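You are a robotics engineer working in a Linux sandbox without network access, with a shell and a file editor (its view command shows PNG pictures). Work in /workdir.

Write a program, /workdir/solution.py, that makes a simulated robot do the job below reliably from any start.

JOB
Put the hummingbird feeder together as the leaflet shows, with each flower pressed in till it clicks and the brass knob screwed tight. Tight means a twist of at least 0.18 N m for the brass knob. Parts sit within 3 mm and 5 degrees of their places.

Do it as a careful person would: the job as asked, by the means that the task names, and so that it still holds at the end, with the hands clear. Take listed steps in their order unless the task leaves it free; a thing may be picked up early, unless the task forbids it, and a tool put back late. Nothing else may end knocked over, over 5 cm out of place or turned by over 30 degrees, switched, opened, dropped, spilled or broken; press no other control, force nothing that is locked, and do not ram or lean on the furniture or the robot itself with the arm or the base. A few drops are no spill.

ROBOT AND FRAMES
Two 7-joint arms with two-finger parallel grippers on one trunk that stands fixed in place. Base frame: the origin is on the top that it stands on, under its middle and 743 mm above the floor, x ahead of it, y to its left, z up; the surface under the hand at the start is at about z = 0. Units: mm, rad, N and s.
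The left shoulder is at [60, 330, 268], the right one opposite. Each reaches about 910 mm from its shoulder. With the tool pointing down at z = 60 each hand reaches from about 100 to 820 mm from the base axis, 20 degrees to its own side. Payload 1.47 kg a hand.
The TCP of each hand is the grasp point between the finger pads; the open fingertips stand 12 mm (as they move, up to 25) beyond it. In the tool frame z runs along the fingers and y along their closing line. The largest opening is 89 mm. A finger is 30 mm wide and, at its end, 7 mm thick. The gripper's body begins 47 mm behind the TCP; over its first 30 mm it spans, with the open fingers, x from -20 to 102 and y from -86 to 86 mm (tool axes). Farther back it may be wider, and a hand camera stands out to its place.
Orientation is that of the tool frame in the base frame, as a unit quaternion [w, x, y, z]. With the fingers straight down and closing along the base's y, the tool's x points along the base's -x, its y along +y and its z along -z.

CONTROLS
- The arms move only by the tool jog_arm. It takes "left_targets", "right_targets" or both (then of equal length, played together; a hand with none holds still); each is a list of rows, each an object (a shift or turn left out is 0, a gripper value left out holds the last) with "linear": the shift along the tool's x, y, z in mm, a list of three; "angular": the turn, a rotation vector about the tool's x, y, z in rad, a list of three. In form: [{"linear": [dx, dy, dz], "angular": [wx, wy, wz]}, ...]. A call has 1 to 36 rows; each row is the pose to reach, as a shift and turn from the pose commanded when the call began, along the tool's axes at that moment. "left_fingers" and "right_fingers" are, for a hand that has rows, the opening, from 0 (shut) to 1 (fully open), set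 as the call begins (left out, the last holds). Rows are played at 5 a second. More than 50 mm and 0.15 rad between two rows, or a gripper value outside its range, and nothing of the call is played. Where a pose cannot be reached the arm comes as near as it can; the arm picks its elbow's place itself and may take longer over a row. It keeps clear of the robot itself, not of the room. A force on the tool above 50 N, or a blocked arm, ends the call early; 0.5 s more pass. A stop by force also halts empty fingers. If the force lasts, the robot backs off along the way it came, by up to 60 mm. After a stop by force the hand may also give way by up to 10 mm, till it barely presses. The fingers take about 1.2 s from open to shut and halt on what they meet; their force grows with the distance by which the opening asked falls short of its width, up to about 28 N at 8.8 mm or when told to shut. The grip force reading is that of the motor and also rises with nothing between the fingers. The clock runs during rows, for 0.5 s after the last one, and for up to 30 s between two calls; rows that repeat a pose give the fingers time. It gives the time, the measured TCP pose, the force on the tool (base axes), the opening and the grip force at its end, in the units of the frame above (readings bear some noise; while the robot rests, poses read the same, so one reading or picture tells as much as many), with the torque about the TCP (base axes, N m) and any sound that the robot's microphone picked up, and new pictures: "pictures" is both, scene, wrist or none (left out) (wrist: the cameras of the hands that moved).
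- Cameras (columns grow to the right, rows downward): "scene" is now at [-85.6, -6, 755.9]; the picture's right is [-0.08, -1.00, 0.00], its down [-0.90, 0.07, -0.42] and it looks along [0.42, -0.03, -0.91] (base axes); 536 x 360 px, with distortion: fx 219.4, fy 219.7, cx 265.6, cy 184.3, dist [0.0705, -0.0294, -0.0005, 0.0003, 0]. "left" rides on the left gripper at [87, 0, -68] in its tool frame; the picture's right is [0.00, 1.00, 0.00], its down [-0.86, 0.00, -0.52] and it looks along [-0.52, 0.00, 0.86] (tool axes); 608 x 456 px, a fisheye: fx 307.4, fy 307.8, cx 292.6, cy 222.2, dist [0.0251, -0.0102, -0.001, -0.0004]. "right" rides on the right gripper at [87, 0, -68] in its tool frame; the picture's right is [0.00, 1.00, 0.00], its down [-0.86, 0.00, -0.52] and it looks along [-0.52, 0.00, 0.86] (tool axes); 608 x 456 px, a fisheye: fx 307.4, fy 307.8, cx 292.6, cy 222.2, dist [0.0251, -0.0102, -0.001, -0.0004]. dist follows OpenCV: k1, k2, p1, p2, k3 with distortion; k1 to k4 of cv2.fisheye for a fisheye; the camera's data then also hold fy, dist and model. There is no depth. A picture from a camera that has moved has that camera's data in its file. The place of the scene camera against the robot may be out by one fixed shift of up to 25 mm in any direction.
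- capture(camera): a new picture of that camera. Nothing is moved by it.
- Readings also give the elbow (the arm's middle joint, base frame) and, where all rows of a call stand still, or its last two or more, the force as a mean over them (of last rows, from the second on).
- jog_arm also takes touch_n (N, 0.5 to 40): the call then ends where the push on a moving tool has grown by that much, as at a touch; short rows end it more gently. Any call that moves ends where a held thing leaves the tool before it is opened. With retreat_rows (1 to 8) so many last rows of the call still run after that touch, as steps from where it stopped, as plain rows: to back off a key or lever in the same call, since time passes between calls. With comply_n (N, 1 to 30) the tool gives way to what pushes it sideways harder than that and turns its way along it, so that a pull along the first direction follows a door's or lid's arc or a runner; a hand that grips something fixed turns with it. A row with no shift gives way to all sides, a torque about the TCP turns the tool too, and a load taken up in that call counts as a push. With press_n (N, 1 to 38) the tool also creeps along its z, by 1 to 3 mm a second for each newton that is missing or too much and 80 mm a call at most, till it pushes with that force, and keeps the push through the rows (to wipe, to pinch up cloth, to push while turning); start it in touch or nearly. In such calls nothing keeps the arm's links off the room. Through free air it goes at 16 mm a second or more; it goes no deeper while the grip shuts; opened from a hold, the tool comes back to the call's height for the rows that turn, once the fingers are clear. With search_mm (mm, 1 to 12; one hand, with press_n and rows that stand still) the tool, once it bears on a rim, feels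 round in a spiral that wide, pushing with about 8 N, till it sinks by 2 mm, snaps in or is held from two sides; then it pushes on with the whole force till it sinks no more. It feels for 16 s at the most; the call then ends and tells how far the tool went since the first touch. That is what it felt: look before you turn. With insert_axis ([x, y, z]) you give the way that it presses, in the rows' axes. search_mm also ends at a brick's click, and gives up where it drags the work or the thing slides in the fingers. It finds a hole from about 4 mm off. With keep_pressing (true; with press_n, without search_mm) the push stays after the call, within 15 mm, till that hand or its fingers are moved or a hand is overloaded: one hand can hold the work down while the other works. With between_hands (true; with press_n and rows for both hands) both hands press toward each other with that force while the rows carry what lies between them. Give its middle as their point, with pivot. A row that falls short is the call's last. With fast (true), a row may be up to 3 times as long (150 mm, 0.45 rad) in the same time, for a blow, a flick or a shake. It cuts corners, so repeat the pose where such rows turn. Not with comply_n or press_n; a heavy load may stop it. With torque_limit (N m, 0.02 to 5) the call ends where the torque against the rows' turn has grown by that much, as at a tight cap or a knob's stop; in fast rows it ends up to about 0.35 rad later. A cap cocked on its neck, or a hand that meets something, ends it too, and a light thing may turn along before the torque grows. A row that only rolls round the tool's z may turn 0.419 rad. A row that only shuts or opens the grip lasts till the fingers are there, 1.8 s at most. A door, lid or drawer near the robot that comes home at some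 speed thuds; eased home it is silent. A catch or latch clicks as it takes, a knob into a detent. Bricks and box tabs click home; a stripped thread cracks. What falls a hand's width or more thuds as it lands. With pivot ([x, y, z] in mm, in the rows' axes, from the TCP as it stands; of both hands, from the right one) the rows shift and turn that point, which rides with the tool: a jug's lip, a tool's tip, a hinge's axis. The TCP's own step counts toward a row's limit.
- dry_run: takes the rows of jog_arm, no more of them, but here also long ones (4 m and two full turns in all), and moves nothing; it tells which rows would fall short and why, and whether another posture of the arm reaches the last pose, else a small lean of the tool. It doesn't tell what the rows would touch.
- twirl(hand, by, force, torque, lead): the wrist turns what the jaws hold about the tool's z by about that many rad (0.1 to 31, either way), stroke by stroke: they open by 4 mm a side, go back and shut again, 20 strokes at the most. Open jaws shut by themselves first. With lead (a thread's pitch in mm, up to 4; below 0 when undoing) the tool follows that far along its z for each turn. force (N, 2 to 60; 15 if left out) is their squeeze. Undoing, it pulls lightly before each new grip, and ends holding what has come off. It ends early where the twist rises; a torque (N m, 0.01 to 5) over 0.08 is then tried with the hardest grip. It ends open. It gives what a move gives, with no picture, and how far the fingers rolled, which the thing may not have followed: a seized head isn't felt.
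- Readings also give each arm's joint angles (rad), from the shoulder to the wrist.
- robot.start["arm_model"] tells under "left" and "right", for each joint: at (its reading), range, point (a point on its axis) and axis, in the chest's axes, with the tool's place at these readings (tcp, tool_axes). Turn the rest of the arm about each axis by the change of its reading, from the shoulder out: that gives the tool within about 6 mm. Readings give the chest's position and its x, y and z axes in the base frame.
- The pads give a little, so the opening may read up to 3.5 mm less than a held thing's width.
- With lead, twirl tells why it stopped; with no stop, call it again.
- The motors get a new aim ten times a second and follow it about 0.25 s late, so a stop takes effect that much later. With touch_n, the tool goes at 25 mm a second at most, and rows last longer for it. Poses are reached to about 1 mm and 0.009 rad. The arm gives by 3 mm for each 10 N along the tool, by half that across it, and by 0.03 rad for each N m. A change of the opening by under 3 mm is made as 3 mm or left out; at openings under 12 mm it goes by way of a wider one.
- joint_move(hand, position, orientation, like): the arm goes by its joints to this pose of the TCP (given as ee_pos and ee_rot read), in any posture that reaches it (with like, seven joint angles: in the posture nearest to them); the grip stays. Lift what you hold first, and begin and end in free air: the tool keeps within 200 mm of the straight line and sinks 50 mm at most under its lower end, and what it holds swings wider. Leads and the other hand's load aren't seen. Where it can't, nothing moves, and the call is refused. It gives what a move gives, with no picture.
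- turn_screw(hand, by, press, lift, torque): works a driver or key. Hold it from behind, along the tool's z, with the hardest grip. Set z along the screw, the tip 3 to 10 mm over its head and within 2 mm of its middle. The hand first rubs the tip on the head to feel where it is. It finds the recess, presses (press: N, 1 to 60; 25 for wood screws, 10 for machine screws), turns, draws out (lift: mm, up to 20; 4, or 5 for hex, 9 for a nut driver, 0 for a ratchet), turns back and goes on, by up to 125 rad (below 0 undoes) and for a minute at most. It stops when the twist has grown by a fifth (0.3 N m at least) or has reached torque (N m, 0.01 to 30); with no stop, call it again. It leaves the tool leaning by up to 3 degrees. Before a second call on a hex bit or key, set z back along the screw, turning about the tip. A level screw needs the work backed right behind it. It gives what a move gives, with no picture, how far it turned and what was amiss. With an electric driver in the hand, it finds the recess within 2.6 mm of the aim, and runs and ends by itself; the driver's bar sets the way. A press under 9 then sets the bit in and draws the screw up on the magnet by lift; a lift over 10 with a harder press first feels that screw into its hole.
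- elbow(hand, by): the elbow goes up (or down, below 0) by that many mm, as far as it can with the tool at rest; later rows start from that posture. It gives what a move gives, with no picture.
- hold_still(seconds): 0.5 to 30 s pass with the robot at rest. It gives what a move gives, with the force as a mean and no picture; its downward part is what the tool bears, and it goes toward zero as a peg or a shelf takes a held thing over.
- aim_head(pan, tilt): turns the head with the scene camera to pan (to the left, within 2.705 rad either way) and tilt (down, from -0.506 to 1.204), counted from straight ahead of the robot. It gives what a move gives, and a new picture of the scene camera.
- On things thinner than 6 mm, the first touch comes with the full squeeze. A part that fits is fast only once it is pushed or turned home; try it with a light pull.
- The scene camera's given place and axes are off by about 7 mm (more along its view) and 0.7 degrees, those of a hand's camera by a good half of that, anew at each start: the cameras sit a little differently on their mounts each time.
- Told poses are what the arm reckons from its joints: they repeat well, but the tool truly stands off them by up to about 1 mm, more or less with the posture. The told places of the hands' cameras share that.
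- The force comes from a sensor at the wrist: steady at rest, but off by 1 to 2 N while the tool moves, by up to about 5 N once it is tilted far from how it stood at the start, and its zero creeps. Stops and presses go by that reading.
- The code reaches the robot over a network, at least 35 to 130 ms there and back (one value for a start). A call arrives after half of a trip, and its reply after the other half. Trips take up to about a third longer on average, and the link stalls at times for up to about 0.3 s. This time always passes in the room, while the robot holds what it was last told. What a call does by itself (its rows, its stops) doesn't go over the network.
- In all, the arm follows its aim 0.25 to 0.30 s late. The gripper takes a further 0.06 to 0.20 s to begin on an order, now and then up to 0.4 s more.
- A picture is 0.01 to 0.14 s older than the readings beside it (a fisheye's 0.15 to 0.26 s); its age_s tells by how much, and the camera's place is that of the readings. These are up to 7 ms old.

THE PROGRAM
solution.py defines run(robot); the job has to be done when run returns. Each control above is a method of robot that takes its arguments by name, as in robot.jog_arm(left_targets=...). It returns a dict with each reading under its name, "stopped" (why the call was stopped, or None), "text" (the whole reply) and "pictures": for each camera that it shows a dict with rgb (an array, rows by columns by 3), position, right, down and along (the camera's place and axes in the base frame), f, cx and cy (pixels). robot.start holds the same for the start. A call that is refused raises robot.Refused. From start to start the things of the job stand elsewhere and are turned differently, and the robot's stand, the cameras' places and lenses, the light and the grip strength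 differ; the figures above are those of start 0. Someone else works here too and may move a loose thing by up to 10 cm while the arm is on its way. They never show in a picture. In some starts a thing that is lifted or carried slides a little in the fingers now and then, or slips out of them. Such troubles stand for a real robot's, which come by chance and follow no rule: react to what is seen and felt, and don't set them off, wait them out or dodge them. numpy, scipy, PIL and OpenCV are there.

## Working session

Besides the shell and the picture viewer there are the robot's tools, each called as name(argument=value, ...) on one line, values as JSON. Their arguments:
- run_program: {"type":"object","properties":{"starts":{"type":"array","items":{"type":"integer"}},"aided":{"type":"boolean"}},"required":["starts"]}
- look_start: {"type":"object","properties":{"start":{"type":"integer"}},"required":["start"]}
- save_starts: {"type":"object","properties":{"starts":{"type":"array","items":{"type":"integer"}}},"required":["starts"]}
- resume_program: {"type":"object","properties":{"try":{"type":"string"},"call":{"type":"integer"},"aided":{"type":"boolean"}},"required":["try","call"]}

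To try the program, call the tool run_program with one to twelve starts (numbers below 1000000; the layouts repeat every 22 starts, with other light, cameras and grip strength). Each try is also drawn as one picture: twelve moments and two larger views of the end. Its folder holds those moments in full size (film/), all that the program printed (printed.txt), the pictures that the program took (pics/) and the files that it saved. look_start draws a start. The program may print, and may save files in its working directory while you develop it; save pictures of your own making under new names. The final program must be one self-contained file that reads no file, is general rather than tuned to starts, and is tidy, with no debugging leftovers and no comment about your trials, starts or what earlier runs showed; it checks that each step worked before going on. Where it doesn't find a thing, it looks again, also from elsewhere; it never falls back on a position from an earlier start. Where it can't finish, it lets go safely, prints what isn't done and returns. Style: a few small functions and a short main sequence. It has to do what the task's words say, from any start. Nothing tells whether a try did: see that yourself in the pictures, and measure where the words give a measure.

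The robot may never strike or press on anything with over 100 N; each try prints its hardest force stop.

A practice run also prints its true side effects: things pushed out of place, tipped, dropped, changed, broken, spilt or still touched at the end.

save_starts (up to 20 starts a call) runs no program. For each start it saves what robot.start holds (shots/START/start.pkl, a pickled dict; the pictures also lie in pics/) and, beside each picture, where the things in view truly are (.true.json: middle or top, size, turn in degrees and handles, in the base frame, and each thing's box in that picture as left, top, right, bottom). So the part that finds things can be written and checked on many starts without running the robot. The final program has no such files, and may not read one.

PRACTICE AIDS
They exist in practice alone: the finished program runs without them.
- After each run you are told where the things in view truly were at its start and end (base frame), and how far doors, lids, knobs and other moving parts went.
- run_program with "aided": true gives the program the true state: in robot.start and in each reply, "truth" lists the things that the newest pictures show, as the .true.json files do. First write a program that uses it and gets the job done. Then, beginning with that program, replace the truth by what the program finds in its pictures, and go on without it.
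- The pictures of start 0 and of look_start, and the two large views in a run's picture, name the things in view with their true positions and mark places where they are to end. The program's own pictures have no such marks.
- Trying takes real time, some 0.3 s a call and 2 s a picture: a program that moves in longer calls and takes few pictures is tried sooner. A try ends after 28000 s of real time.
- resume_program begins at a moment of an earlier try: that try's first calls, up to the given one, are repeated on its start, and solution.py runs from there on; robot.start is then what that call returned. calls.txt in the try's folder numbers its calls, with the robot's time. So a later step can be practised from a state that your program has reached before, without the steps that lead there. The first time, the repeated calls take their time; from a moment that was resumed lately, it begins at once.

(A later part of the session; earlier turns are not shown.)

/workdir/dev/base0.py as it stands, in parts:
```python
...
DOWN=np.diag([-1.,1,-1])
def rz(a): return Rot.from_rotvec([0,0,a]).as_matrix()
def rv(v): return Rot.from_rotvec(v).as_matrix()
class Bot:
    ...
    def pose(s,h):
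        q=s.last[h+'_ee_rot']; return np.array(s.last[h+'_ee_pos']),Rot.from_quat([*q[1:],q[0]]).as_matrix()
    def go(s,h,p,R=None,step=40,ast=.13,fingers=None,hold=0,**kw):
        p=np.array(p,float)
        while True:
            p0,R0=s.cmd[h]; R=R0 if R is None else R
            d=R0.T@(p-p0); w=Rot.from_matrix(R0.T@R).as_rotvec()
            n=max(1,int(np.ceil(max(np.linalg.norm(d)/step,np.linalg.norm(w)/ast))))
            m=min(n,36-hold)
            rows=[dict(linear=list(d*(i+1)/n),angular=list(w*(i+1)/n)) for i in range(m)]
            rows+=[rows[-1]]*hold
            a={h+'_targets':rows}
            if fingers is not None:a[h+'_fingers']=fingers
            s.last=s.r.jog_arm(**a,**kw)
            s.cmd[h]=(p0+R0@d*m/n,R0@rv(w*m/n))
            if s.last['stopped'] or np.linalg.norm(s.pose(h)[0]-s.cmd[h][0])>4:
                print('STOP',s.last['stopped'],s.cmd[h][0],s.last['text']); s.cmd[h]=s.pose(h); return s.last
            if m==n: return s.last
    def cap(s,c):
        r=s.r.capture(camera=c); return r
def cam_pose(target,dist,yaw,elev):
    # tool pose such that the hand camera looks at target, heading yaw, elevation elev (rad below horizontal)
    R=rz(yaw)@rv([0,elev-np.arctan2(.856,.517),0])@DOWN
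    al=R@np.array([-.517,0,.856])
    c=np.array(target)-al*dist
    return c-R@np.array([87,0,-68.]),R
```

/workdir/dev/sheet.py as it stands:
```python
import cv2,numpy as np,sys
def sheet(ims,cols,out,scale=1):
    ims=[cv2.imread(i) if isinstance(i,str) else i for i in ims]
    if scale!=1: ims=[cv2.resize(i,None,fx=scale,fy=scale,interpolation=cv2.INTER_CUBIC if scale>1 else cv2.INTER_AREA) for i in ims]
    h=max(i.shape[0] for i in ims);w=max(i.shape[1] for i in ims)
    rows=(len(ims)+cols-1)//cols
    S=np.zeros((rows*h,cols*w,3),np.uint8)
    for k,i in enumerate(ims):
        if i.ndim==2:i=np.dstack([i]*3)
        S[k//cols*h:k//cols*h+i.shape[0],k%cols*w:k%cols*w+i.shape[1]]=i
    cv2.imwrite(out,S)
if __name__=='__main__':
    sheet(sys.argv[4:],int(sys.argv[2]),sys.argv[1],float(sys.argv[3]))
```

View /workdir/v/a.png

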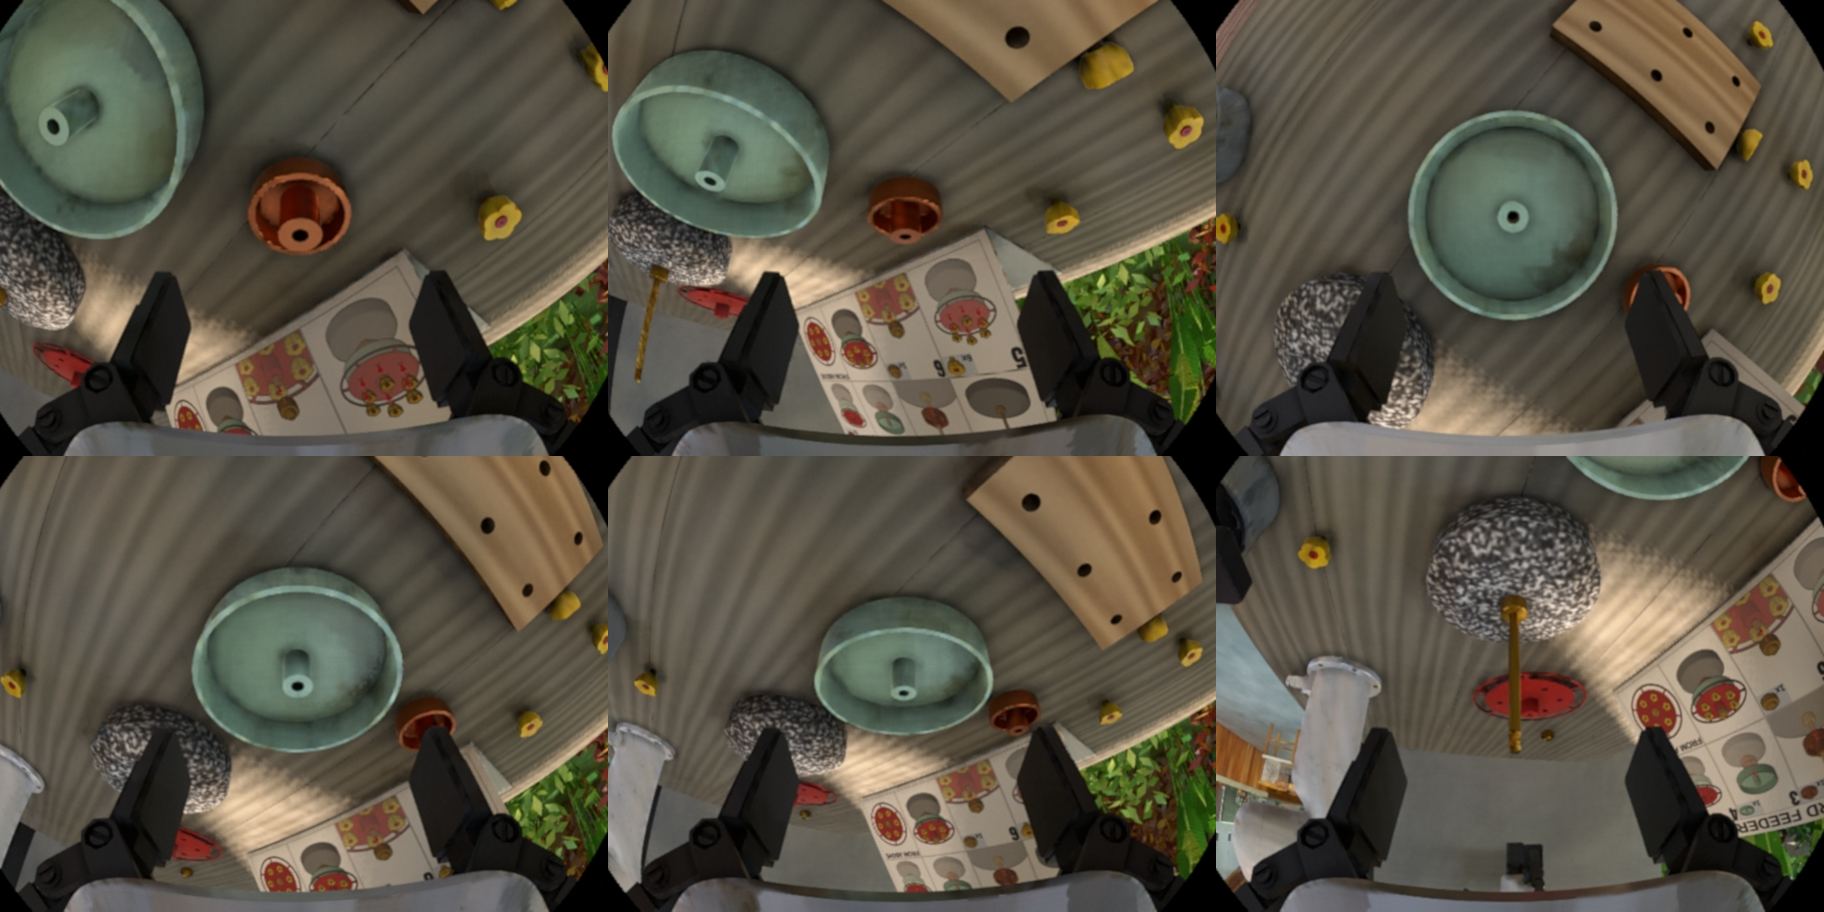

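View /workdir/v/b.png

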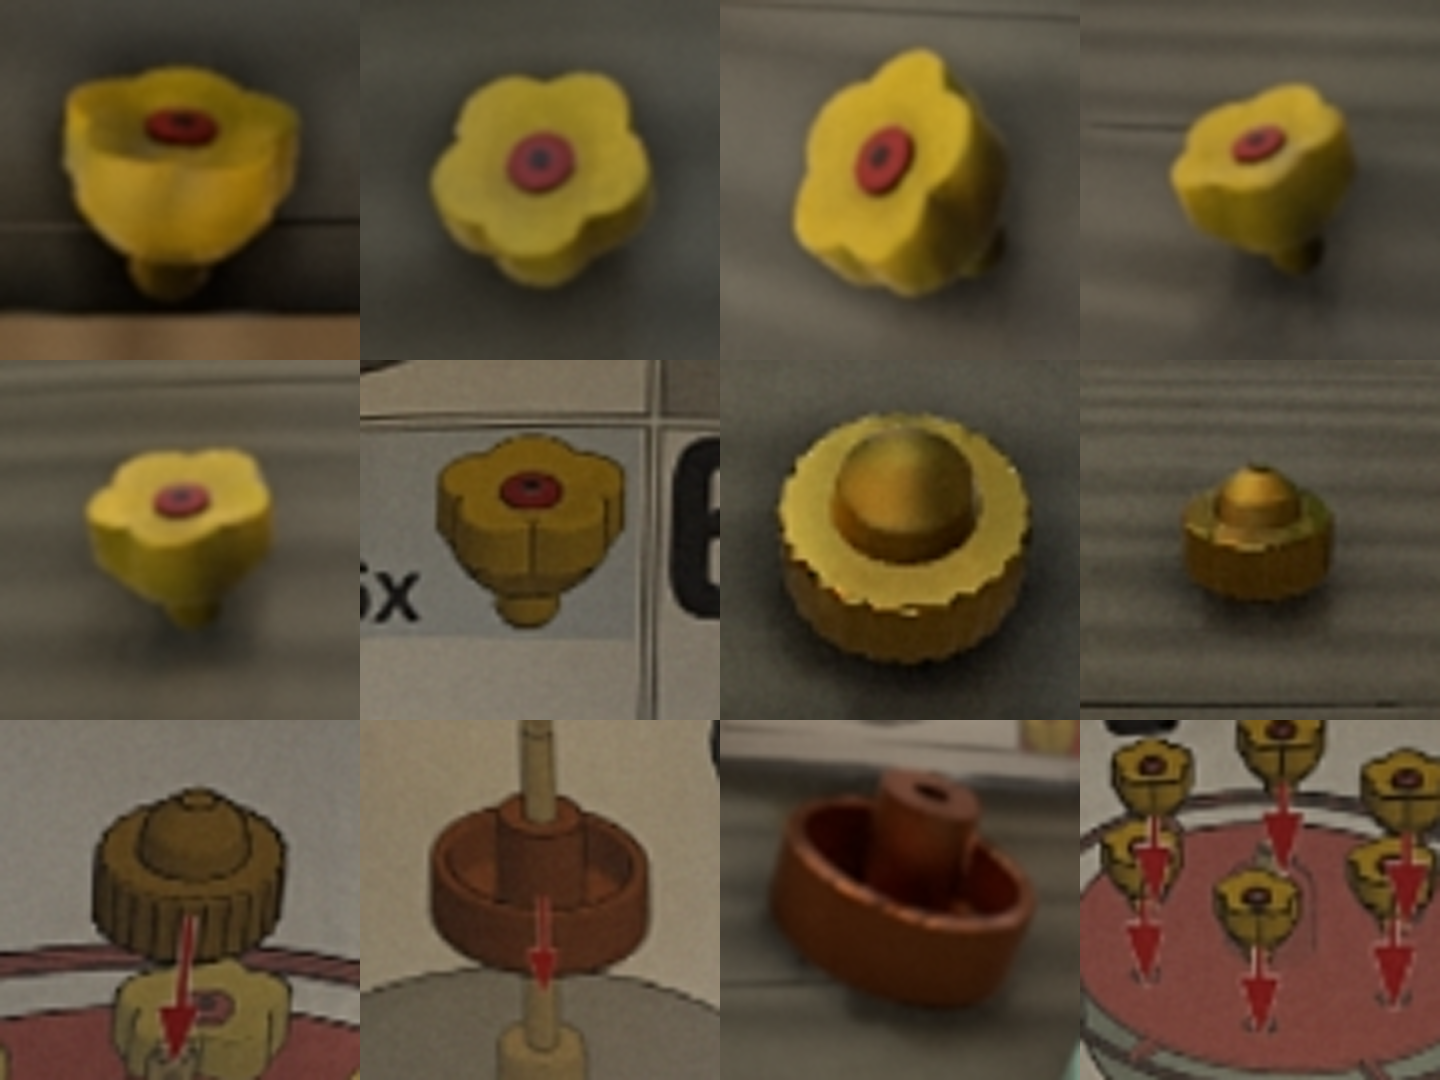

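```bash
cd /workdir; python3 dev/sheet.py v/a.png 4 0.75 $(for i in 1 3 7 11 23 4 5 16; do echo shots/$i/pics/000_left.png shots/$i/pics/000_right.png; done); for i in 1 3 7 11 ; do cut -d'"' -f 10- shots/$i/pics/000_left.json; echo;  cut -d'"' -f 10- shots/$i/pics/000_scene.json; echo; done
```

```text
f": 307.4, "cx": 292.6, "cy": 222.2, "fy": 307.8, "dist": [0.0251, -0.0102, -0.001, -0.0004], "model": "fisheye", "age_s": 0.194}

f": 229.8, "cx": 265.6, "cy": 184.3, "fy": 230.2, "dist": [0.0705, -0.0294, -0.0005, 0.0003, 0], "model": "radial", "age_s": 0.042}

f": 307.4, "cx": 292.6, "cy": 222.2, "fy": 307.8, "dist": [0.0251, -0.0102, -0.001, -0.0004], "model": "fisheye", "age_s": 0.209}

f": 244.4, "cx": 265.6, "cy": 184.3, "fy": 244.8, "dist": [0.0705, -0.0294, -0.0005, 0.0003, 0], "model": "radial", "age_s": 0.016}

f": 307.4, "cx": 292.6, "cy": 222.2, "fy": 307.8, "dist": [0.0251, -0.0102, -0.001, -0.0004], "model": "fisheye", "age_s": 0.217}

f": 213.4, "cx": 265.6, "cy": 184.3, "fy": 213.8, "dist": [0.0705, -0.0294, -0.0005, 0.0003, 0], "model": "radial", "age_s": 0.11}

f": 307.4, "cx": 292.6, "cy": 222.2, "fy": 307.8, "dist": [0.0251, -0.0102, -0.001, -0.0004], "model": "fisheye", "age_s": 0.224}

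f": 234.4, "cx": 265.6, "cy": 184.3, "fy": 234.8, "dist": [0.0705, -0.0294, -0.0005, 0.0003, 0], "model": "radial", "age_s": 0.109}
```

View /workdir/v/a.png

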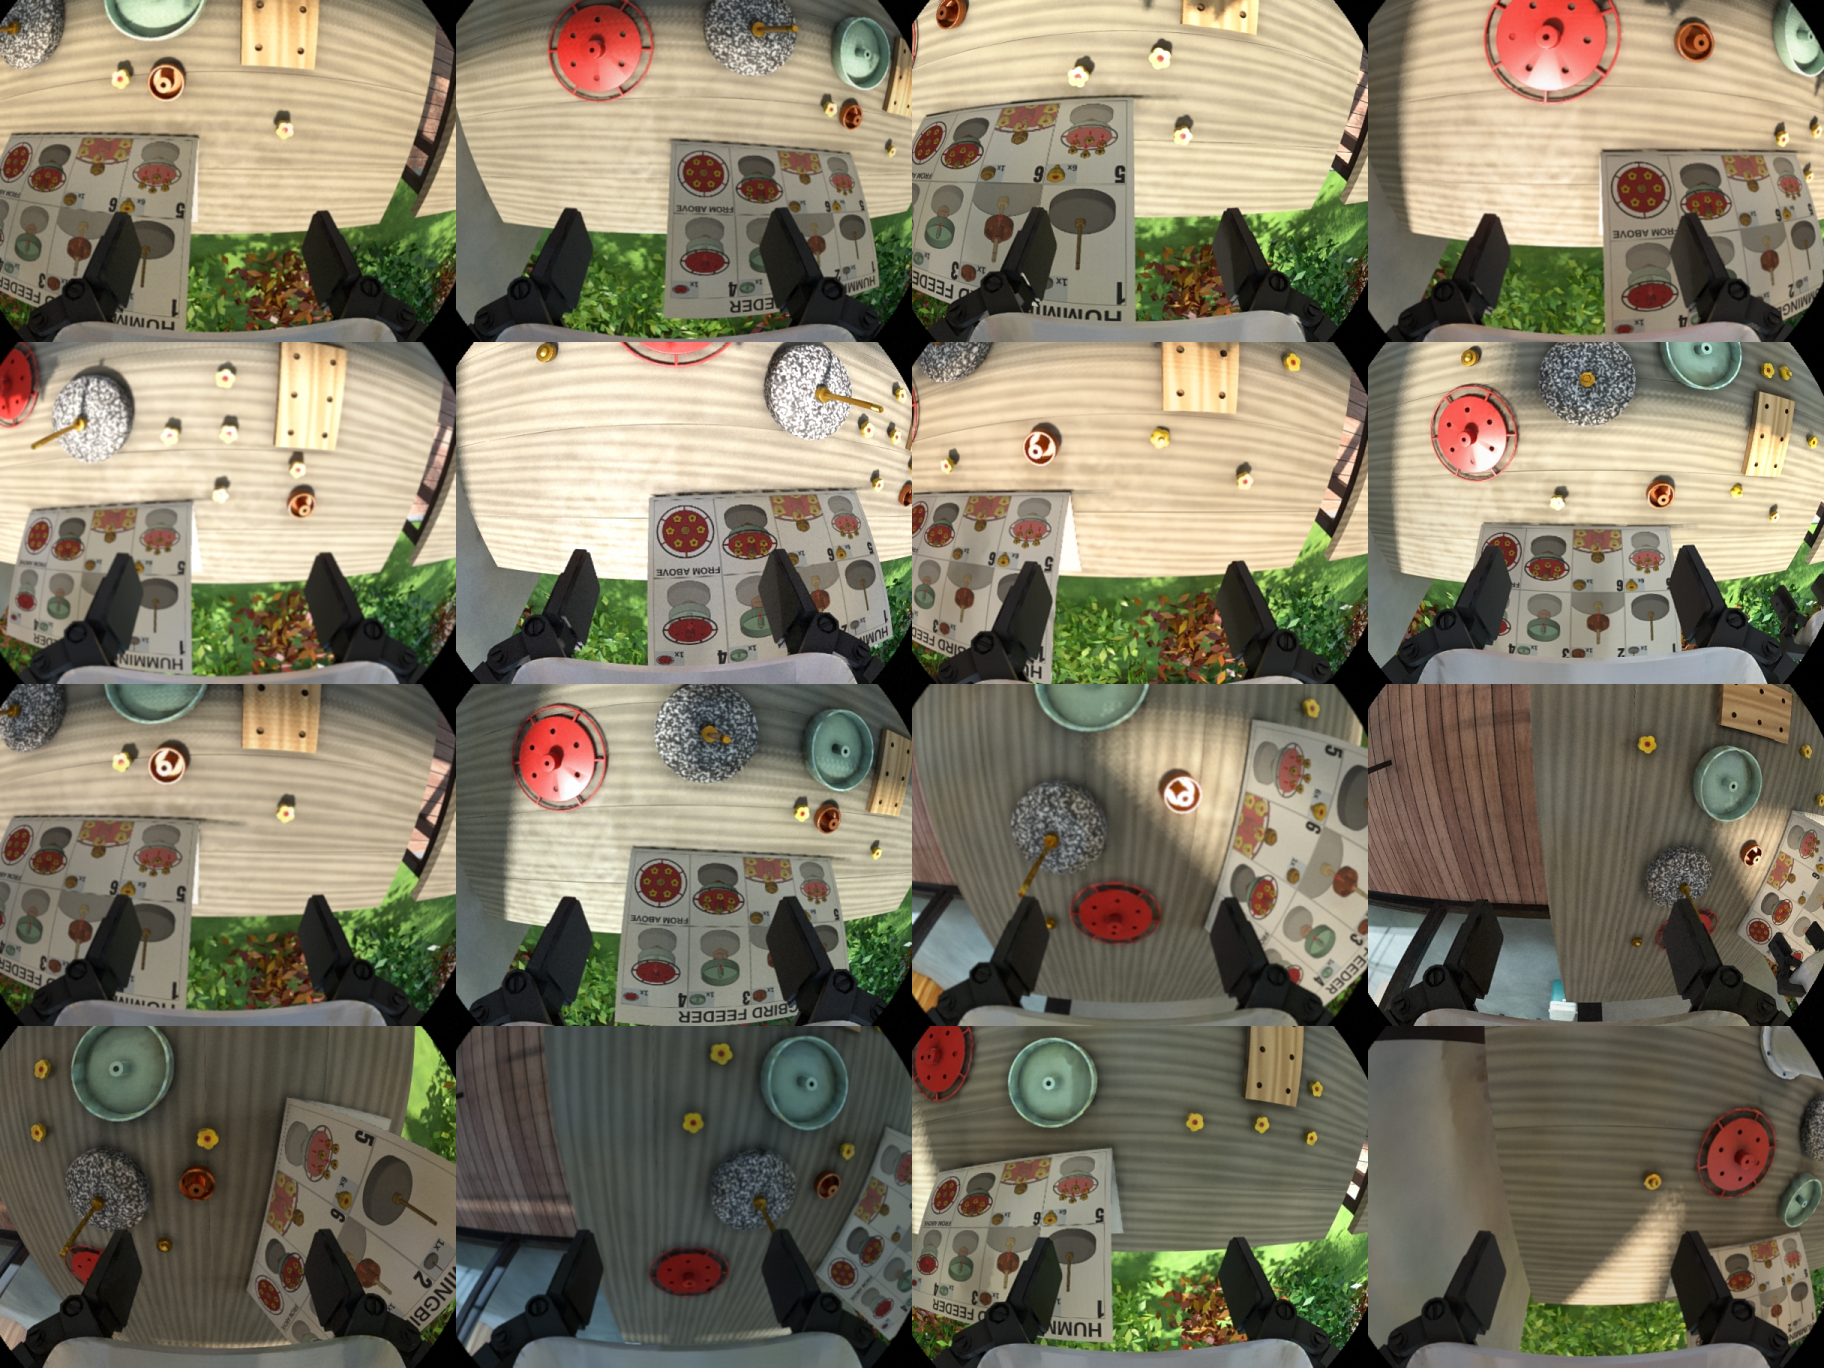

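```bash
cd /workdir; cat > dev/cam.py <<'E'
import numpy as np,cv2,json
def load(p):
    p=p.replace('.png','').replace('.json','')
    d=json.load(open(p+'.json')); d={k:(np.array(v) if isinstance(v,list) else v) for k,v in d.items()}
    d['rgb']=cv2.imread(p+'.png')[...,::-1].copy(); return d
def proj(c,P):
    q=(np.asarray(P,float)-c['position'])@np.array([c['right'],c['down'],c['along']]).T
    k=c['dist']
    if c['model']=='fisheye':
        r=np.hypot(q[...,0],q[...,1])+1e-9; t=np.arctan2(r,q[...,2]); t=np.minimum(t,1.4); s=t*(1+k[0]*t**2+k[1]*t**4+k[2]*t**6+k[3]*t**8)/r
    else:
        z=np.maximum(q[...,2],1); r2=np.minimum((q[...,0]**2+q[...,1]**2)/z**2,2.6); s=(1+k[0]*r2+k[1]*r2**2)/z
    return np.stack([c['cx']+c['f']*q[...,0]*s,c['cy']+c['fy']*q[...,1]*s],-1)
def ray(c,uv):
    uv=np.asarray(uv,float); x=(uv[...,0]-c['cx'])/c['f'];y=(uv[...,1]-c['cy'])/c['fy'];d=np.hypot(x,y)+1e-9;k=c['dist'];t=d
    for _ in range(10):
        t=d/(1+k[0]*t**2+k[1]*t**4+(k[2]*t**6+k[3]*t**8 if c['model']=='fisheye' else 0))
    if c['model']!='fisheye':t=np.arctan(t)
    return np.stack([x/d*np.sin(t),y/d*np.sin(t),np.cos(t)],-1)@np.array([c['right'],c['down'],c['along']])
def hit(c,uv,z):
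    r=ray(c,uv); return c['position']+r*((z-c['position'][2])/r[...,2])[...,None]
def warp(c,P):
    m=proj(c,P).astype(np.float32); return cv2.remap(c['rgb'],m[...,0],m[...,1],cv2.INTER_CUBIC)
def ortho(c,z=0,res=4,x=(-400,1400),y=(-1100,1100)):
    X,Y=np.meshgrid(np.arange(x[1],x[0],-res),np.arange(y[1],y[0],-res),indexing='ij')
    return warp(c,np.dstack([X,Y,X*0+z]))
E
python3 - <<'E'
import sys,pickle;sys.path.insert(0,'dev')
from cam import *;from sheet import sheet
o=[]
for i in (0,10,14,4,21,13):
    c=load(f'shots/{i}/pics/000_scene'); im=ortho(c)[...,::-1].copy()
    for x in range(-400,1401,200):
        for y in range(-1000,1001,200): cv2.circle(im,((1100-y)//4,(1400-x)//4),3 if x==y==0 else 1,(255,0,255),-1)
    o.append(im)
    d=pickle.load(open(f'shots/{i}/start.pkl','rb'));print(i,d['left_joint angles'],d['left_elbow'],d['right_joint angles'],d['right_elbow'],d['right_ee_rot'],d['head pan, tilt'])
sheet(o,3,'v/a.png')
sheet(['shots/14/pics/000_left.png','shots/14/pics/000_right.png','shots/13/pics/000_right.png'],3,'v/b.png',.8)
E
ls runs/003_start10/film
```

```text
0 [1.075, -0.504, -0.417, 2.142, -0.195, 1.47, -2.414] [31.1, 428.1, 548.0] [1.438, -0.511, -0.85, 2.096, -0.382, 1.41, -2.421] [84.0, -447.0, 540.8] [0.001, 0.0, 1.0, 0.0] [-0.08, 1.134]
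10 [1.096, -0.684, -0.443, 2.208, -0.274, 1.567, -2.398] [12.0, 472.2, 525.0] [0.801, -0.271, -0.138, 1.986, -0.037, 1.424, -2.468] [46.0, -354.9, 564.0] [0.0, 0.0, 1.0, 0.0] [0.044, 1.114]
14 [-1.51, -0.258, -0.033, 1.93, -0.009, 1.47, 1.6] [56.8, 306.1, 564.9] [0.81, 0.141, 0.096, 1.63, -0.014, 1.372, -2.234] [119.9, -259.2, 550.9] [0.0, 0.0, 1.0, 0.0] [0.445, 1.016]
4 [0.281, 0.222, 0.382, 1.681, -0.086, 1.257, -2.461] [162.0, 280.0, 543.0] [1.216, -0.942, -0.672, 2.271, -0.531, 1.676, -2.424] [17.0, -541.1, 473.8] [0.0, 0.0, 1.0, 0.0] [0.016, 1.028]
21 [0.775, -0.314, -0.136, 2.073, -0.042, 1.379, -2.489] [35.9, 363.9, 563.0] [1.569, -0.803, -0.981, 2.173, -0.642, 1.508, -2.327] [103.1, -521.0, 493.1] [-0.001, 0.001, 1.0, 0.0] [0.01, 1.019]
13 [0.78, 0.072, 0.077, 1.705, -0.007, 1.368, -2.281] [108.9, 276.0, 557.2] [-1.395, -0.264, -0.14, 2.161, -0.038, 1.243, 1.625] [47.9, -306.2, 564.2] [0.0, 0.0, 1.0, 0.0] [-0.604, 1.086]
00_0s.png
01_5s.png
02_11s.png
03_17s.png
04_24s.png
05_30s.png
06_35s.png
07_41s.png
08_48s.png
09_54s.png
10_59s.png
11_59s.png
```

View /workdir/v/a.png

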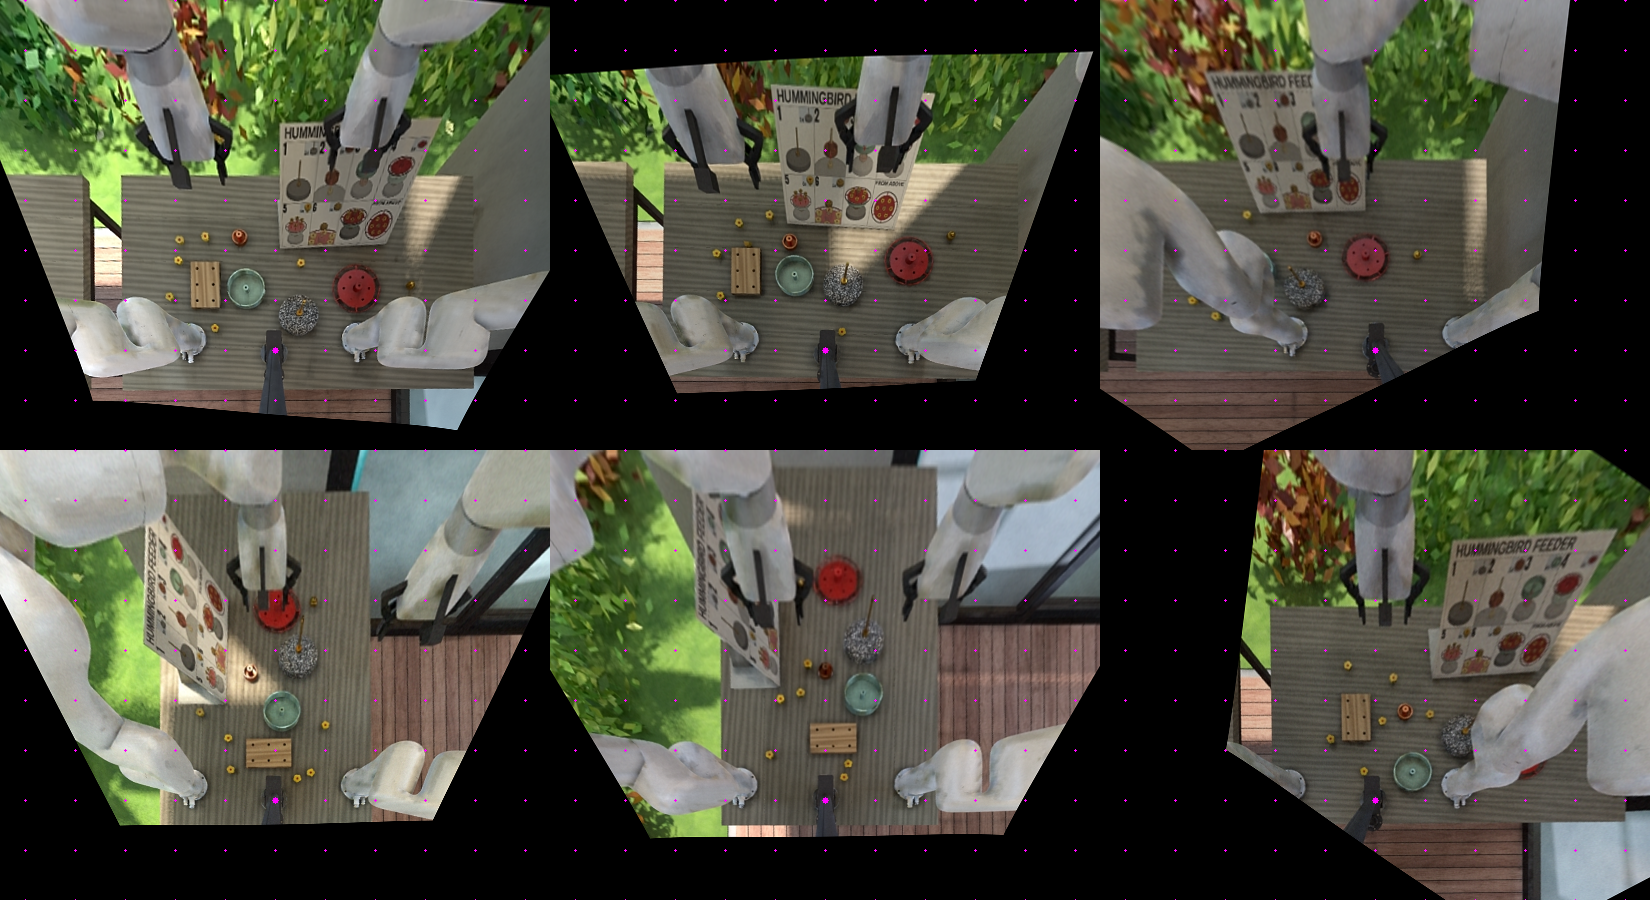

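View /workdir/runs/003_start10/film.png

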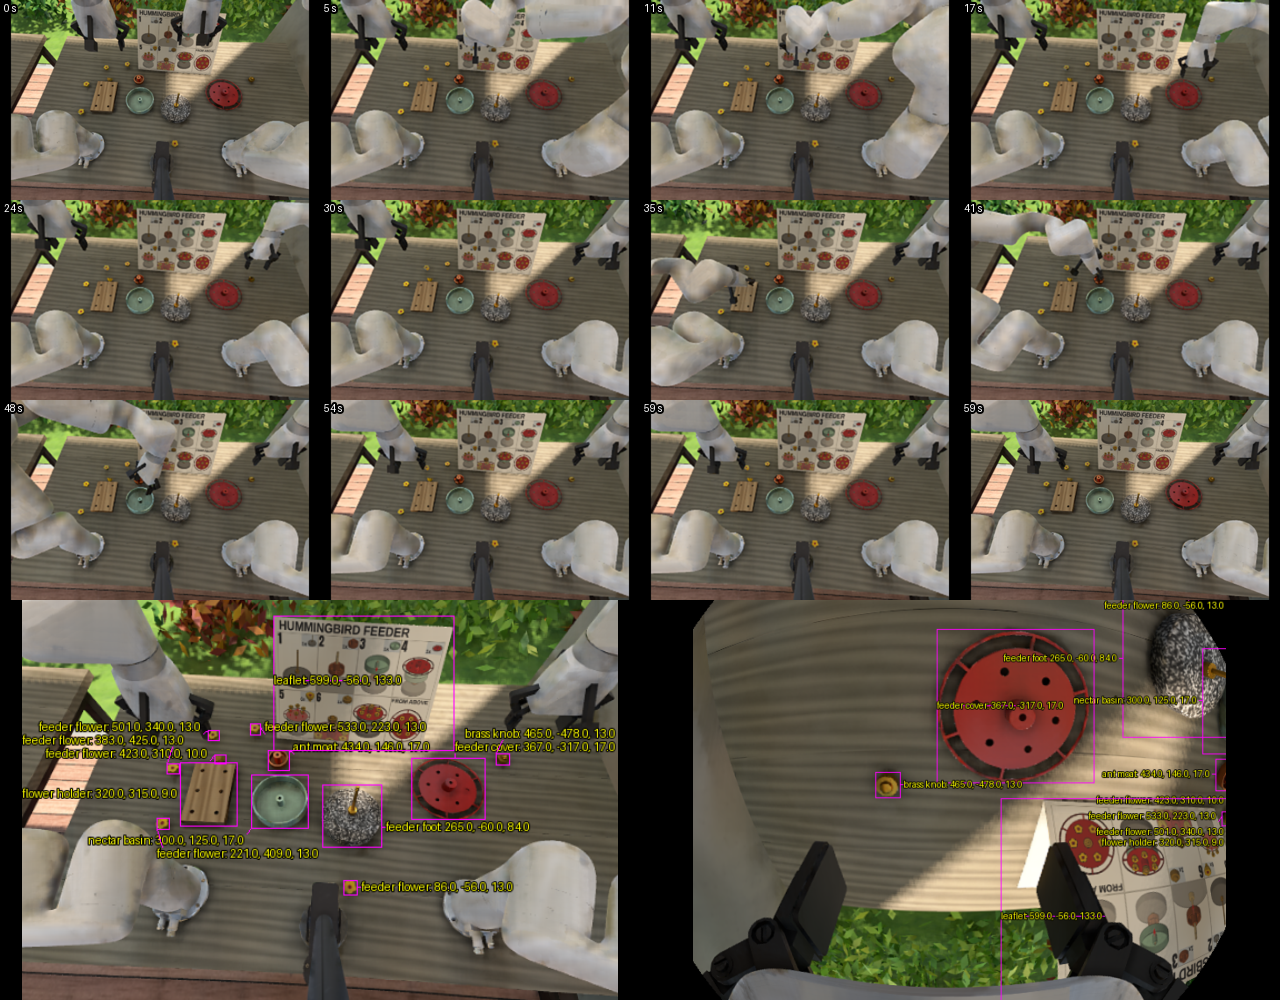

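```bash
cd /workdir; cat dev/base0.py > solution.py; cat >> solution.py <<'E'
import time
def show(b,h,tag):
    r=b.last
    extra=[l for l in r['text'].split('\n') if not l.startswith(('left_','right_','chest','head','clock')) and 'joints allow' not in l]
    print(tag,r['clock'],r[h+'_ee_pos'],'F',r[h+'_force'],'T',r[h+'_ft_torque'],'w',r[h+'_width'],r[h+'_grasp_force'],r['stopped'],extra)
def jog(b,h,rows,tag,fingers=None,**kw):
    a={h+'_targets':[dict(linear=list(map(float,r))) for r in rows]}
    if fingers is not None:a[h+'_fingers']=fingers
    b.last=b.r.jog_arm(**a,**kw); b.cmd[h]=b.pose(h); show(b,h,tag)
def run(robot):
    t0=time.time()
    b=Bot(robot)
    # calibration views
    for h,c,s in (('left',[330,150],1),('right',[330,-170],1)):
        o='left' if h=='right' else 'right'
        b.go(o,[330,400 if o=='left' else -400,330],DOWN)
        for dx,dy,z,yaw,t in ((0,0,230,0,0),(0,0,230,1.3,0),(0,0,230,-1.3,0),(0,0,230,-2.6 if h=='right' else 2.6,0),(0,0,230,0,.5),(0,-100 if h=='left' else 100,300,0,.5)):
            b.go(h,[c[0]+dx,c[1]+dy,z],rz(yaw)@rv([0,t,0])@DOWN,hold=1); b.cap(h)
            print(h,yaw,b.last[h+'_joint angles'],b.last[h+'_ee_pos'],b.last[h+'_ee_rot'])
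    print('time',time.time()-t0)
    # look at the other hand and the mast
    b.go('right',[380,-60,260],DOWN)
    p,R=cam_pose([380,-60,350],330,-np.pi/2,0.1); b.go('left',p,R,hold=1); b.cap('left')
    b.go('right',[380,-60,260],rz(-np.pi/2)@DOWN,hold=1); b.cap('left')
    b.go('right',[380,-60,260],fingers=.35,hold=5); b.cap('left')
    p,R=cam_pose([0,0,230],400,-2.4,0.3); b.go('left',p,R,hold=1); b.cap('left')
    b.go('left',[330,400,330],DOWN)
    h='right'
    b.go(h,[450,-120,200],DOWN)
    for w in (1,.8,.65,.5,.35,.2,0):
        b.go(h,[450,-120,35],DOWN,fingers=w,hold=4); b.cap(h)
        jog(b,h,[[0,0,i] for i in range(1,30)],'touch',touch_n=3)
    b.go(h,[450,-120,230],DOWN,fingers=1)
    b.go(h,[330,-400,330],DOWN)
    print('time',time.time()-t0)
    for h,xy,zg,name in (('left',[434,146],48,'moat'),('left',[300,125],40,'basin'),('right',[367,-317],42,'cover')):
        b.go(h,[*xy,230],DOWN,fingers=.4 if name!='cover' else .5); b.go(h,[*xy,110],hold=1);b.cap(h)
        b.go(h,[*xy,zg],step=10,touch_n=4); show(b,h,'down')
        jog(b,h,[[0,0,0]]*2,'grip',fingers=0); b.cap(h)
        b.go(h,[*xy,zg+185],DOWN);b.go(h,[265,-60,zg+174],DOWN,hold=3);show(b,h,'over');b.cap(h)
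        jog(b,h,[[0,0,i] for i in range(1,16)],'touch',touch_n=3)
        if b.pose(h)[0][2]>zg+163:
            jog(b,h,[[0,0,0]]*10,'search',press_n=8,search_mm=4)
        b.cap(h)
        jog(b,h,[[0,0,i*3.5] for i in range(1,34)],'slide',touch_n=8); b.cap(h)
        jog(b,h,[[0,0,0]]*3,'open',fingers=.36 if name!='cover' else .5); b.cap(h)
        b.go(h,[265,-60,240],DOWN,hold=1); b.cap(h)
        if name=='basin': b.go(h,[330,400,330],DOWN)
    b.go(h,[330,-400,330],DOWN)
    print('time',time.time()-t0, list(b.last.keys()))
E
sed -i "s/print('STOP',s.last\['stopped'\],s.cmd\[h\]\[0\],s.last\['text'\])/show(s,h,'STOP')/" solution.py
```

```text
(no output)
```

run_program(starts=[10], aided=true)

```text
start 10: the program ran to its end; ended at 169 s after 113 calls; force stops 0; side effects: none; picture: runs/004_start10/film.png
truly, at the start (base frame, mm): feeder foot middle [265.0, -60.0, 84.0], turned -93.0 degrees; ant moat middle [434.0, 146.0, 17.0], turned 21.0 degrees; nectar basin middle [300.0, 125.0, 17.0], turned -89.0 degrees; feeder cover middle [367.0, -317.0, 17.0], turned 82.0 degrees; feeder flower middle [423.0, 310.0, 10.0], turned 142.0 degrees; feeder flower middle [383.0, 425.0, 13.0], turned -54.0 degrees; feeder flower middle [533.0, 223.0, 13.0], turned 8.0 degrees; feeder flower middle [86.0, -56.0, 13.0], turned 55.0 degrees; feeder flower middle [501.0, 340.0, 13.0], turned 54.0 degrees; feeder flower middle [221.0, 409.0, 13.0], turned -16.0 degrees; brass knob middle [465.0, -478.0, 13.0], turned -133.0 degrees; leaflet middle [599.0, -56.0, 133.0], turned -93.0 degrees; flower holder middle [320.0, 315.0, 9.0], turned -90.0 degrees
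truly, at the end (base frame, mm): feeder foot middle [265.0, -60.0, 84.0], turned -93.0 degrees; nectar basin middle [265.0, -59.0, 109.0], turned -89.0 degrees; feeder cover middle [372.0, -230.0, 17.0], turned 81.0 degrees; feeder flower middle [423.0, 310.0, 10.0], turned 142.0 degrees; feeder flower middle [383.0, 425.0, 13.0], turned -54.0 degrees; feeder flower middle [533.0, 223.0, 13.0], turned 8.0 degrees; feeder flower middle [86.0, -56.0, 13.0], turned 55.0 degrees; feeder flower middle [501.0, 340.0, 13.0], turned 54.0 degrees; feeder flower middle [221.0, 409.0, 13.0], turned -16.0 degrees; brass knob middle [465.0, -478.0, 13.0], turned -133.0 degrees; flower holder middle [320.0, 315.0, 9.0], turned -90.0 degrees
 far along as the tool got ["stopped in row 4 (left hand): the force on the tool changed by as much as was asked; the commanded pose now lies on the row's line, as far along as the tool got"]
open 121.1 [263.9, -59.4, 204.2] F [-0.1, -0.2, 0.2] T [0.03, -0.01, 0.0] w 31.6 0.1 None ['heard: thud']
down 128.6 [298.9, 124.6, 40.4] F [-0.1, -0.2, 0.1] T [0.03, -0.01, 0.0] w 35.5 0.0 None []
grip 130.2 [299.0, 124.7, 40.3] F [-0.4, 0.1, 0.8] T [0.09, 0.03, 0.03] w 20.1 28.3 None []
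over 134.1 [264.9, -60.1, 213.9] F [-0.2, -0.1, -1.2] T [0.02, -0.04, 0.0] w 20.1 27.6 None []
touch 137.7 [264.9, -59.9, 198.5] F [-0.5, -0.1, -1.1] T [0.0, -0.07, 0.0] w 20.1 27.8 None []
slide 139.2 [265.0, -59.6, 194.5] F [-0.3, 0.4, 0.2] T [0.01, -0.01, 0.01] w 20.1 27.5 stopped in row 4 (left hand): the force on the tool changed by as much as was asked; the commanded pose now lies on the row's line, as far along as the tool got ["stopped in row 4 (left hand): the force on the tool changed by as much as was asked; the commanded pose now lies on the row's line, as far along as the tool got"]
open 140.6 [265.0, -59.6, 194.5] F [-0.2, -0.1, 0.1] T [0.01, -0.04, 0.01] w 32.5 0.1 None []
down 151.9 [366.4, -317.6, 41.6] F [0.1, -0.2, -0.2] T [0.04, 0.03, 0.01] w 44.9 0.0 None []
grip 153.7 [366.4, -317.6, 41.6] F [0.1, -0.2, -0.2] T [0.04, 0.03, 0.01] w 0.0 23.0 None []
over 157.9 [263.8, -59.4, 215.2] F [0.0, -0.4, -0.2] T [0.06, 0.01, -0.01] w 0.0 22.8 None []
touch 161.6 [264.4, -59.9, 200.3] F [0.0, -0.2, -0.2] T [0.03, 0.0, -0.01] w 0.0 22.7 None []
slide 163.1 [264.0, -59.7, 192.7] F [0.1, 0.2, 0.3] T [0.01, 0.03, 0.0] w 0.0 22.6 stopped in row 4 (right hand): the force on the tool changed by as much as was asked; the commanded pose now lies on the row's line, as far along as the tool got ["stopped in row 4 (right hand): the force on the tool changed by as much as was asked; the commanded pose now lies on the row's line, as far along as the tool got"]
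open 165.1 [264.0, -59.7, 192.8] F [0.3, 0.1, -0.3] T [-0.02, 0.05, 0.0] w 44.0 0.0 None []
time 361.5856521129608 ['stopped', 'text', 'clock', 'left_ee_pos', 'left_ee_rot', 'left_force', 'left_ft_torque', 'left_width', 'left_grasp_force', 'left_joint angles', 'left_elbow', 'right_ee_pos', 'right_ee_rot', 'right_force', 'right_ft_torque', 'right_width', 'right_grasp_force', 'right_joint angles', 'right_elbow', "right joints allow a turn about the tool's z of", 'chest position', 'chest axes', 'head pan, tilt', 'truth', 'pictures']
```

```bash
cd /workdir; D=$(ls -d runs/* | tail -1); cat $D/printed.txt; ls $D/pics/*.png | xargs -n1 basename | tr '\n' ' '
```

```text
left 0 [1.126, -0.565, -0.466, 2.498, -0.264, 1.175, -2.313] [329.8, 149.8, 229.9] [-0.001, 0.0, 1.0, 0.0]
left 1.3 [0.867, -0.517, -0.246, 2.503, -0.133, 1.147, -1.134] [329.9, 150.0, 229.7] [-0.001, -0.605, 0.796, 0.001]
left -1.3 [1.957, -1.136, -0.97, 2.424, -0.843, 1.592, -3.063] [329.8, 149.3, 229.5] [-0.002, 0.607, 0.795, -0.001]
left 2.6 [2.761, -2.021, -0.623, 2.318, -1.243, 2.55, -3.058] [328.4, 149.7, 231.0] [0.001, 0.782, 0.623, -0.001]
left 0 [2.763, -2.019, -0.623, 2.318, -1.243, 2.552, -3.065] [328.3, 149.8, 230.9] [0.0, 0.785, 0.62, 0.0]
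STOP 16.4 [238.5, 204.7, 292.6] F [-0.3, -0.3, 0.0] T [0.04, -0.04, 0.0] w 88.7 0.0 None []
left 0 [2.578, -1.777, -0.51, 2.403, -0.764, 2.388, -2.864] [238.5, 204.7, 292.6] [-0.002, 0.785, 0.62, 0.001]
right 0 [0.904, -0.574, -0.321, 2.531, -0.188, 1.168, -2.435] [330.3, -170.9, 230.0] [0.0, 0.0, 1.0, 0.0]
right 1.3 [1.936, -1.232, -0.951, 2.443, -0.88, 1.67, -3.06] [330.8, -170.5, 229.8] [-0.001, -0.605, 0.796, 0.0]
right -1.3 [1.419, -0.754, -0.728, 2.505, -0.494, 1.288, -0.846] [330.3, -170.8, 230.4] [0.0, 0.605, 0.796, -0.001]
right -2.6 [1.122, -0.623, -0.504, 2.52, -0.305, 1.203, 0.269] [330.7, -171.0, 230.3] [0.0, 0.963, 0.269, -0.002]
right 0 [2.03, -0.995, -1.25, 2.147, -0.476, 1.719, -2.023] [330.8, -170.8, 230.3] [-0.247, -0.001, 0.969, 0.002]
right 0 [2.37, -0.824, -1.311, 1.848, -0.323, 1.751, -1.925] [330.3, -70.2, 300.7] [-0.247, -0.001, 0.969, 0.001]
time 92.3698947429657
STOP 45.3 [375.1, 185.2, 406.3] F [0.1, 0.2, -0.1] T [-0.05, 0.01, 0.0] w 88.7 0.0 None ['left hand out of reach, approached as far as the arm can: row 13 (row 13: joint 2, 7 at its end (1 is at the shoulder); short by 6.0 mm and 0.052 rad)']
STOP 52.3 [371.9, 184.2, 406.0] F [0.2, 0.1, -0.1] T [-0.03, 0.03, -0.03] w 88.7 0.0 None ['left hand out of reach, approached as far as the arm can: row 1 (row 1: joint 2, 7 at its end (1 is at the shoulder); short by 20.0 mm and 0.105 rad)']
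touch 67.0 [450.5, -120.1, 12.4] F [0.0, -0.7, 0.5] T [0.08, 0.01, 0.0] w 88.7 0.1 stopped in row 26 (right hand): the force on the tool changed by as much as was asked; the commanded pose now lies on the row's line, as far along as the tool got ["stopped in row 26 (right hand): the force on the tool changed by as much as was asked; the commanded pose now lies on the row's line, as far along as the tool got"]
touch 72.8 [450.2, -119.9, 18.5] F [-0.2, -0.1, 0.6] T [0.05, -0.04, -0.02] w 70.7 0.0 stopped in row 18 (right hand): the force on the tool changed by as much as was asked; the commanded pose now lies on the row's line, as far along as the tool got ["stopped in row 18 (right hand): the force on the tool changed by as much as was asked; the commanded pose now lies on the row's line, as far along as the tool got"]
touch 78.3 [449.5, -120.5, 21.7] F [0.5, -0.1, 0.2] T [0.03, 0.06, 0.01] w 58.0 0.1 stopped in row 16 (right hand): the force on the tool changed by as much as was asked; the commanded pose now lies on the row's line, as far along as the tool got ["stopped in row 16 (right hand): the force on the tool changed by as much as was asked; the commanded pose now lies on the row's line, as far along as the tool got"]
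touch 83.2 [450.3, -120.3, 23.8] F [-0.1, -0.1, 0.2] T [0.02, 0.05, -0.01] w 44.0 0.1 stopped in row 13 (right hand): the force on the tool changed by as much as was asked; the commanded pose now lies on the row's line, as far along as the tool got ["stopped in row 13 (right hand): the force on the tool changed by as much as was asked; the commanded pose now lies on the row's line, as far along as the tool got"]
touch 87.9 [449.9, -119.7, 24.9] F [0.0, -0.2, 0.2] T [0.03, 0.02, 0.0] w 30.8 0.0 stopped in row 13 (right hand): the force on the tool changed by as much as was asked; the commanded pose now lies on the row's line, as far along as the tool got ["stopped in row 13 (right hand): the force on the tool changed by as much as was asked; the commanded pose now lies on the row's line, as far along as the tool got"]
touch 92.6 [449.7, -120.3, 25.4] F [0.0, -0.4, 0.3] T [0.04, 0.03, -0.01] w 18.0 0.1 stopped in row 12 (right hand): the force on the tool changed by as much as was asked; the commanded pose now lies on the row's line, as far along as the tool got ["stopped in row 12 (right hand): the force on the tool changed by as much as was asked; the commanded pose now lies on the row's line, as far along as the tool got"]
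touch 97.4 [450.2, -119.7, 24.4] F [-0.3, -0.3, 0.2] T [0.05, -0.05, -0.01] w 0.0 22.7 stopped in row 13 (right hand): the force on the tool changed by as much as was asked; the commanded pose now lies on the row's line, as far along as the tool got ["stopped in row 13 (right hand): the force on the tool changed by as much as was asked; the commanded pose now lies on the row's line, as far along as the tool got"]
time 209.49431490898132
down 108.4 [433.1, 147.7, 46.7] F [-0.2, -0.5, 0.1] T [0.08, -0.03, 0.0] w 36.0 0.0 None []
grip 110.2 [433.0, 147.6, 46.9] F [-0.3, -0.7, 0.4] T [0.09, -0.02, 0.01] w 20.4 27.7 None []
over 114.4 [264.2, -59.0, 222.4] F [-0.2, 0.0, -0.2] T [0.01, -0.03, 0.0] w 20.4 27.7 None []
touch 118.1 [264.3, -59.2, 207.4] F [-0.1, -0.1, -0.2] T [0.01, -0.02, 0.0] w 20.4 28.0 None []
slide 119.4 [263.9, -59.4, 204.2] F [0.1, -0.2, 0.7] T [0.02, -0.04, 0.01] w 20.4 27.9 stopped in row 4 (left hand): the force on the tool changed by as much as was asked; the commanded pose now lies on the row's line, as far along as the tool got ["stopped in row 4 (left hand): the force on the tool changed by as much as was asked; the commanded pose now lies on the row's line, as far along as the tool got"]
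open 121.1 [263.9, -59.4, 204.2] F [-0.1, -0.2, 0.2] T [0.03, -0.01, 0.0] w 31.6 0.1 None ['heard: thud']
down 128.6 [298.9, 124.6, 40.4] F [-0.1, -0.2, 0.1] T [0.03, -0.01, 0.0] w 35.5 0.0 None []
grip 130.2 [299.0, 124.7, 40.3] F [-0.4, 0.1, 0.8] T [0.09, 0.03, 0.03] w 20.1 28.3 None []
over 134.1 [264.9, -60.1, 213.9] F [-0.2, -0.1, -1.2] T [0.02, -0.04, 0.0] w 20.1 27.6 None []
touch 137.7 [264.9, -59.9, 198.5] F [-0.5, -0.1, -1.1] T [0.0, -0.07, 0.0] w 20.1 27.8 None []
slide 139.2 [265.0, -59.6, 194.5] F [-0.3, 0.4, 0.2] T [0.01, -0.01, 0.01] w 20.1 27.5 stopped in row 4 (left hand): the force on the tool changed by as much as was asked; the commanded pose now lies on the row's line, as far along as the tool got ["stopped in row 4 (left hand): the force on the tool changed by as much as was asked; the commanded pose now lies on the row's line, as far along as the tool got"]
open 140.6 [265.0, -59.6, 194.5] F [-0.2, -0.1, 0.1] T [0.01, -0.04, 0.01] w 32.5 0.1 None []
down 151.9 [366.4, -317.6, 41.6] F [0.1, -0.2, -0.2] T [0.04, 0.03, 0.01] w 44.9 0.0 None []
grip 153.7 [366.4, -317.6, 41.6] F [0.1, -0.2, -0.2] T [0.04, 0.03, 0.01] w 0.0 23.0 None []
over 157.9 [263.8, -59.4, 215.2] F [0.0, -0.4, -0.2] T [0.06, 0.01, -0.01] w 0.0 22.8 None []
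touch 161.6 [264.4, -59.9, 200.3] F [0.0, -0.2, -0.2] T [0.03, 0.0, -0.01] w 0.0 22.7 None []
slide 163.1 [264.0, -59.7, 192.7] F [0.1, 0.2, 0.3] T [0.01, 0.03, 0.0] w 0.0 22.6 stopped in row 4 (right hand): the force on the tool changed by as much as was asked; the commanded pose now lies on the row's line, as far along as the tool got ["stopped in row 4 (right hand): the force on the tool changed by as much as was asked; the commanded pose now lies on the row's line, as far along as the tool got"]
open 165.1 [264.0, -59.7, 192.8] F [0.3, 0.1, -0.3] T [-0.02, 0.05, 0.0] w 44.0 0.0 None []
time 361.5856521129608 ['stopped', 'text', 'clock', 'left_ee_pos', 'left_ee_rot', 'left_force', 'left_ft_torque', 'left_width', 'left_grasp_force', 'left_joint angles', 'left_elbow', 'right_ee_pos', 'right_ee_rot', 'right_force', 'right_ft_torque', 'right_width', 'right_grasp_force', 'right_joint angles', 'right_elbow', "right joints allow a turn about the tool's z of", 'chest position', 'chest axes', 'head pan, tilt', 'truth', 'pictures']
000_left.png 000_right.png 000_scene.png 003_left.png 006_left.png 008_left.png 011_left.png 013_left.png 015_left.png 019_right.png 022_right.png 024_right.png 027_right.png 030_right.png 032_right.png 036_left.png 038_left.png 041_left.png 043_left.png 048_right.png 052_right.png 056_right.png 060_right.png 064_right.png 067_right.png 071_right.png 079_left.png 082_left.png 086_left.png 089_left.png 091_left.png 093_left.png 095_left.png 099_left.png 102_left.png 106_left.png 108_left.png 111_left.png 113_left.png 115_left.png 120_right.png 123_right.png 127_right.png 129_right.png 131_right.png 134_right.png 136_right.png 
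```

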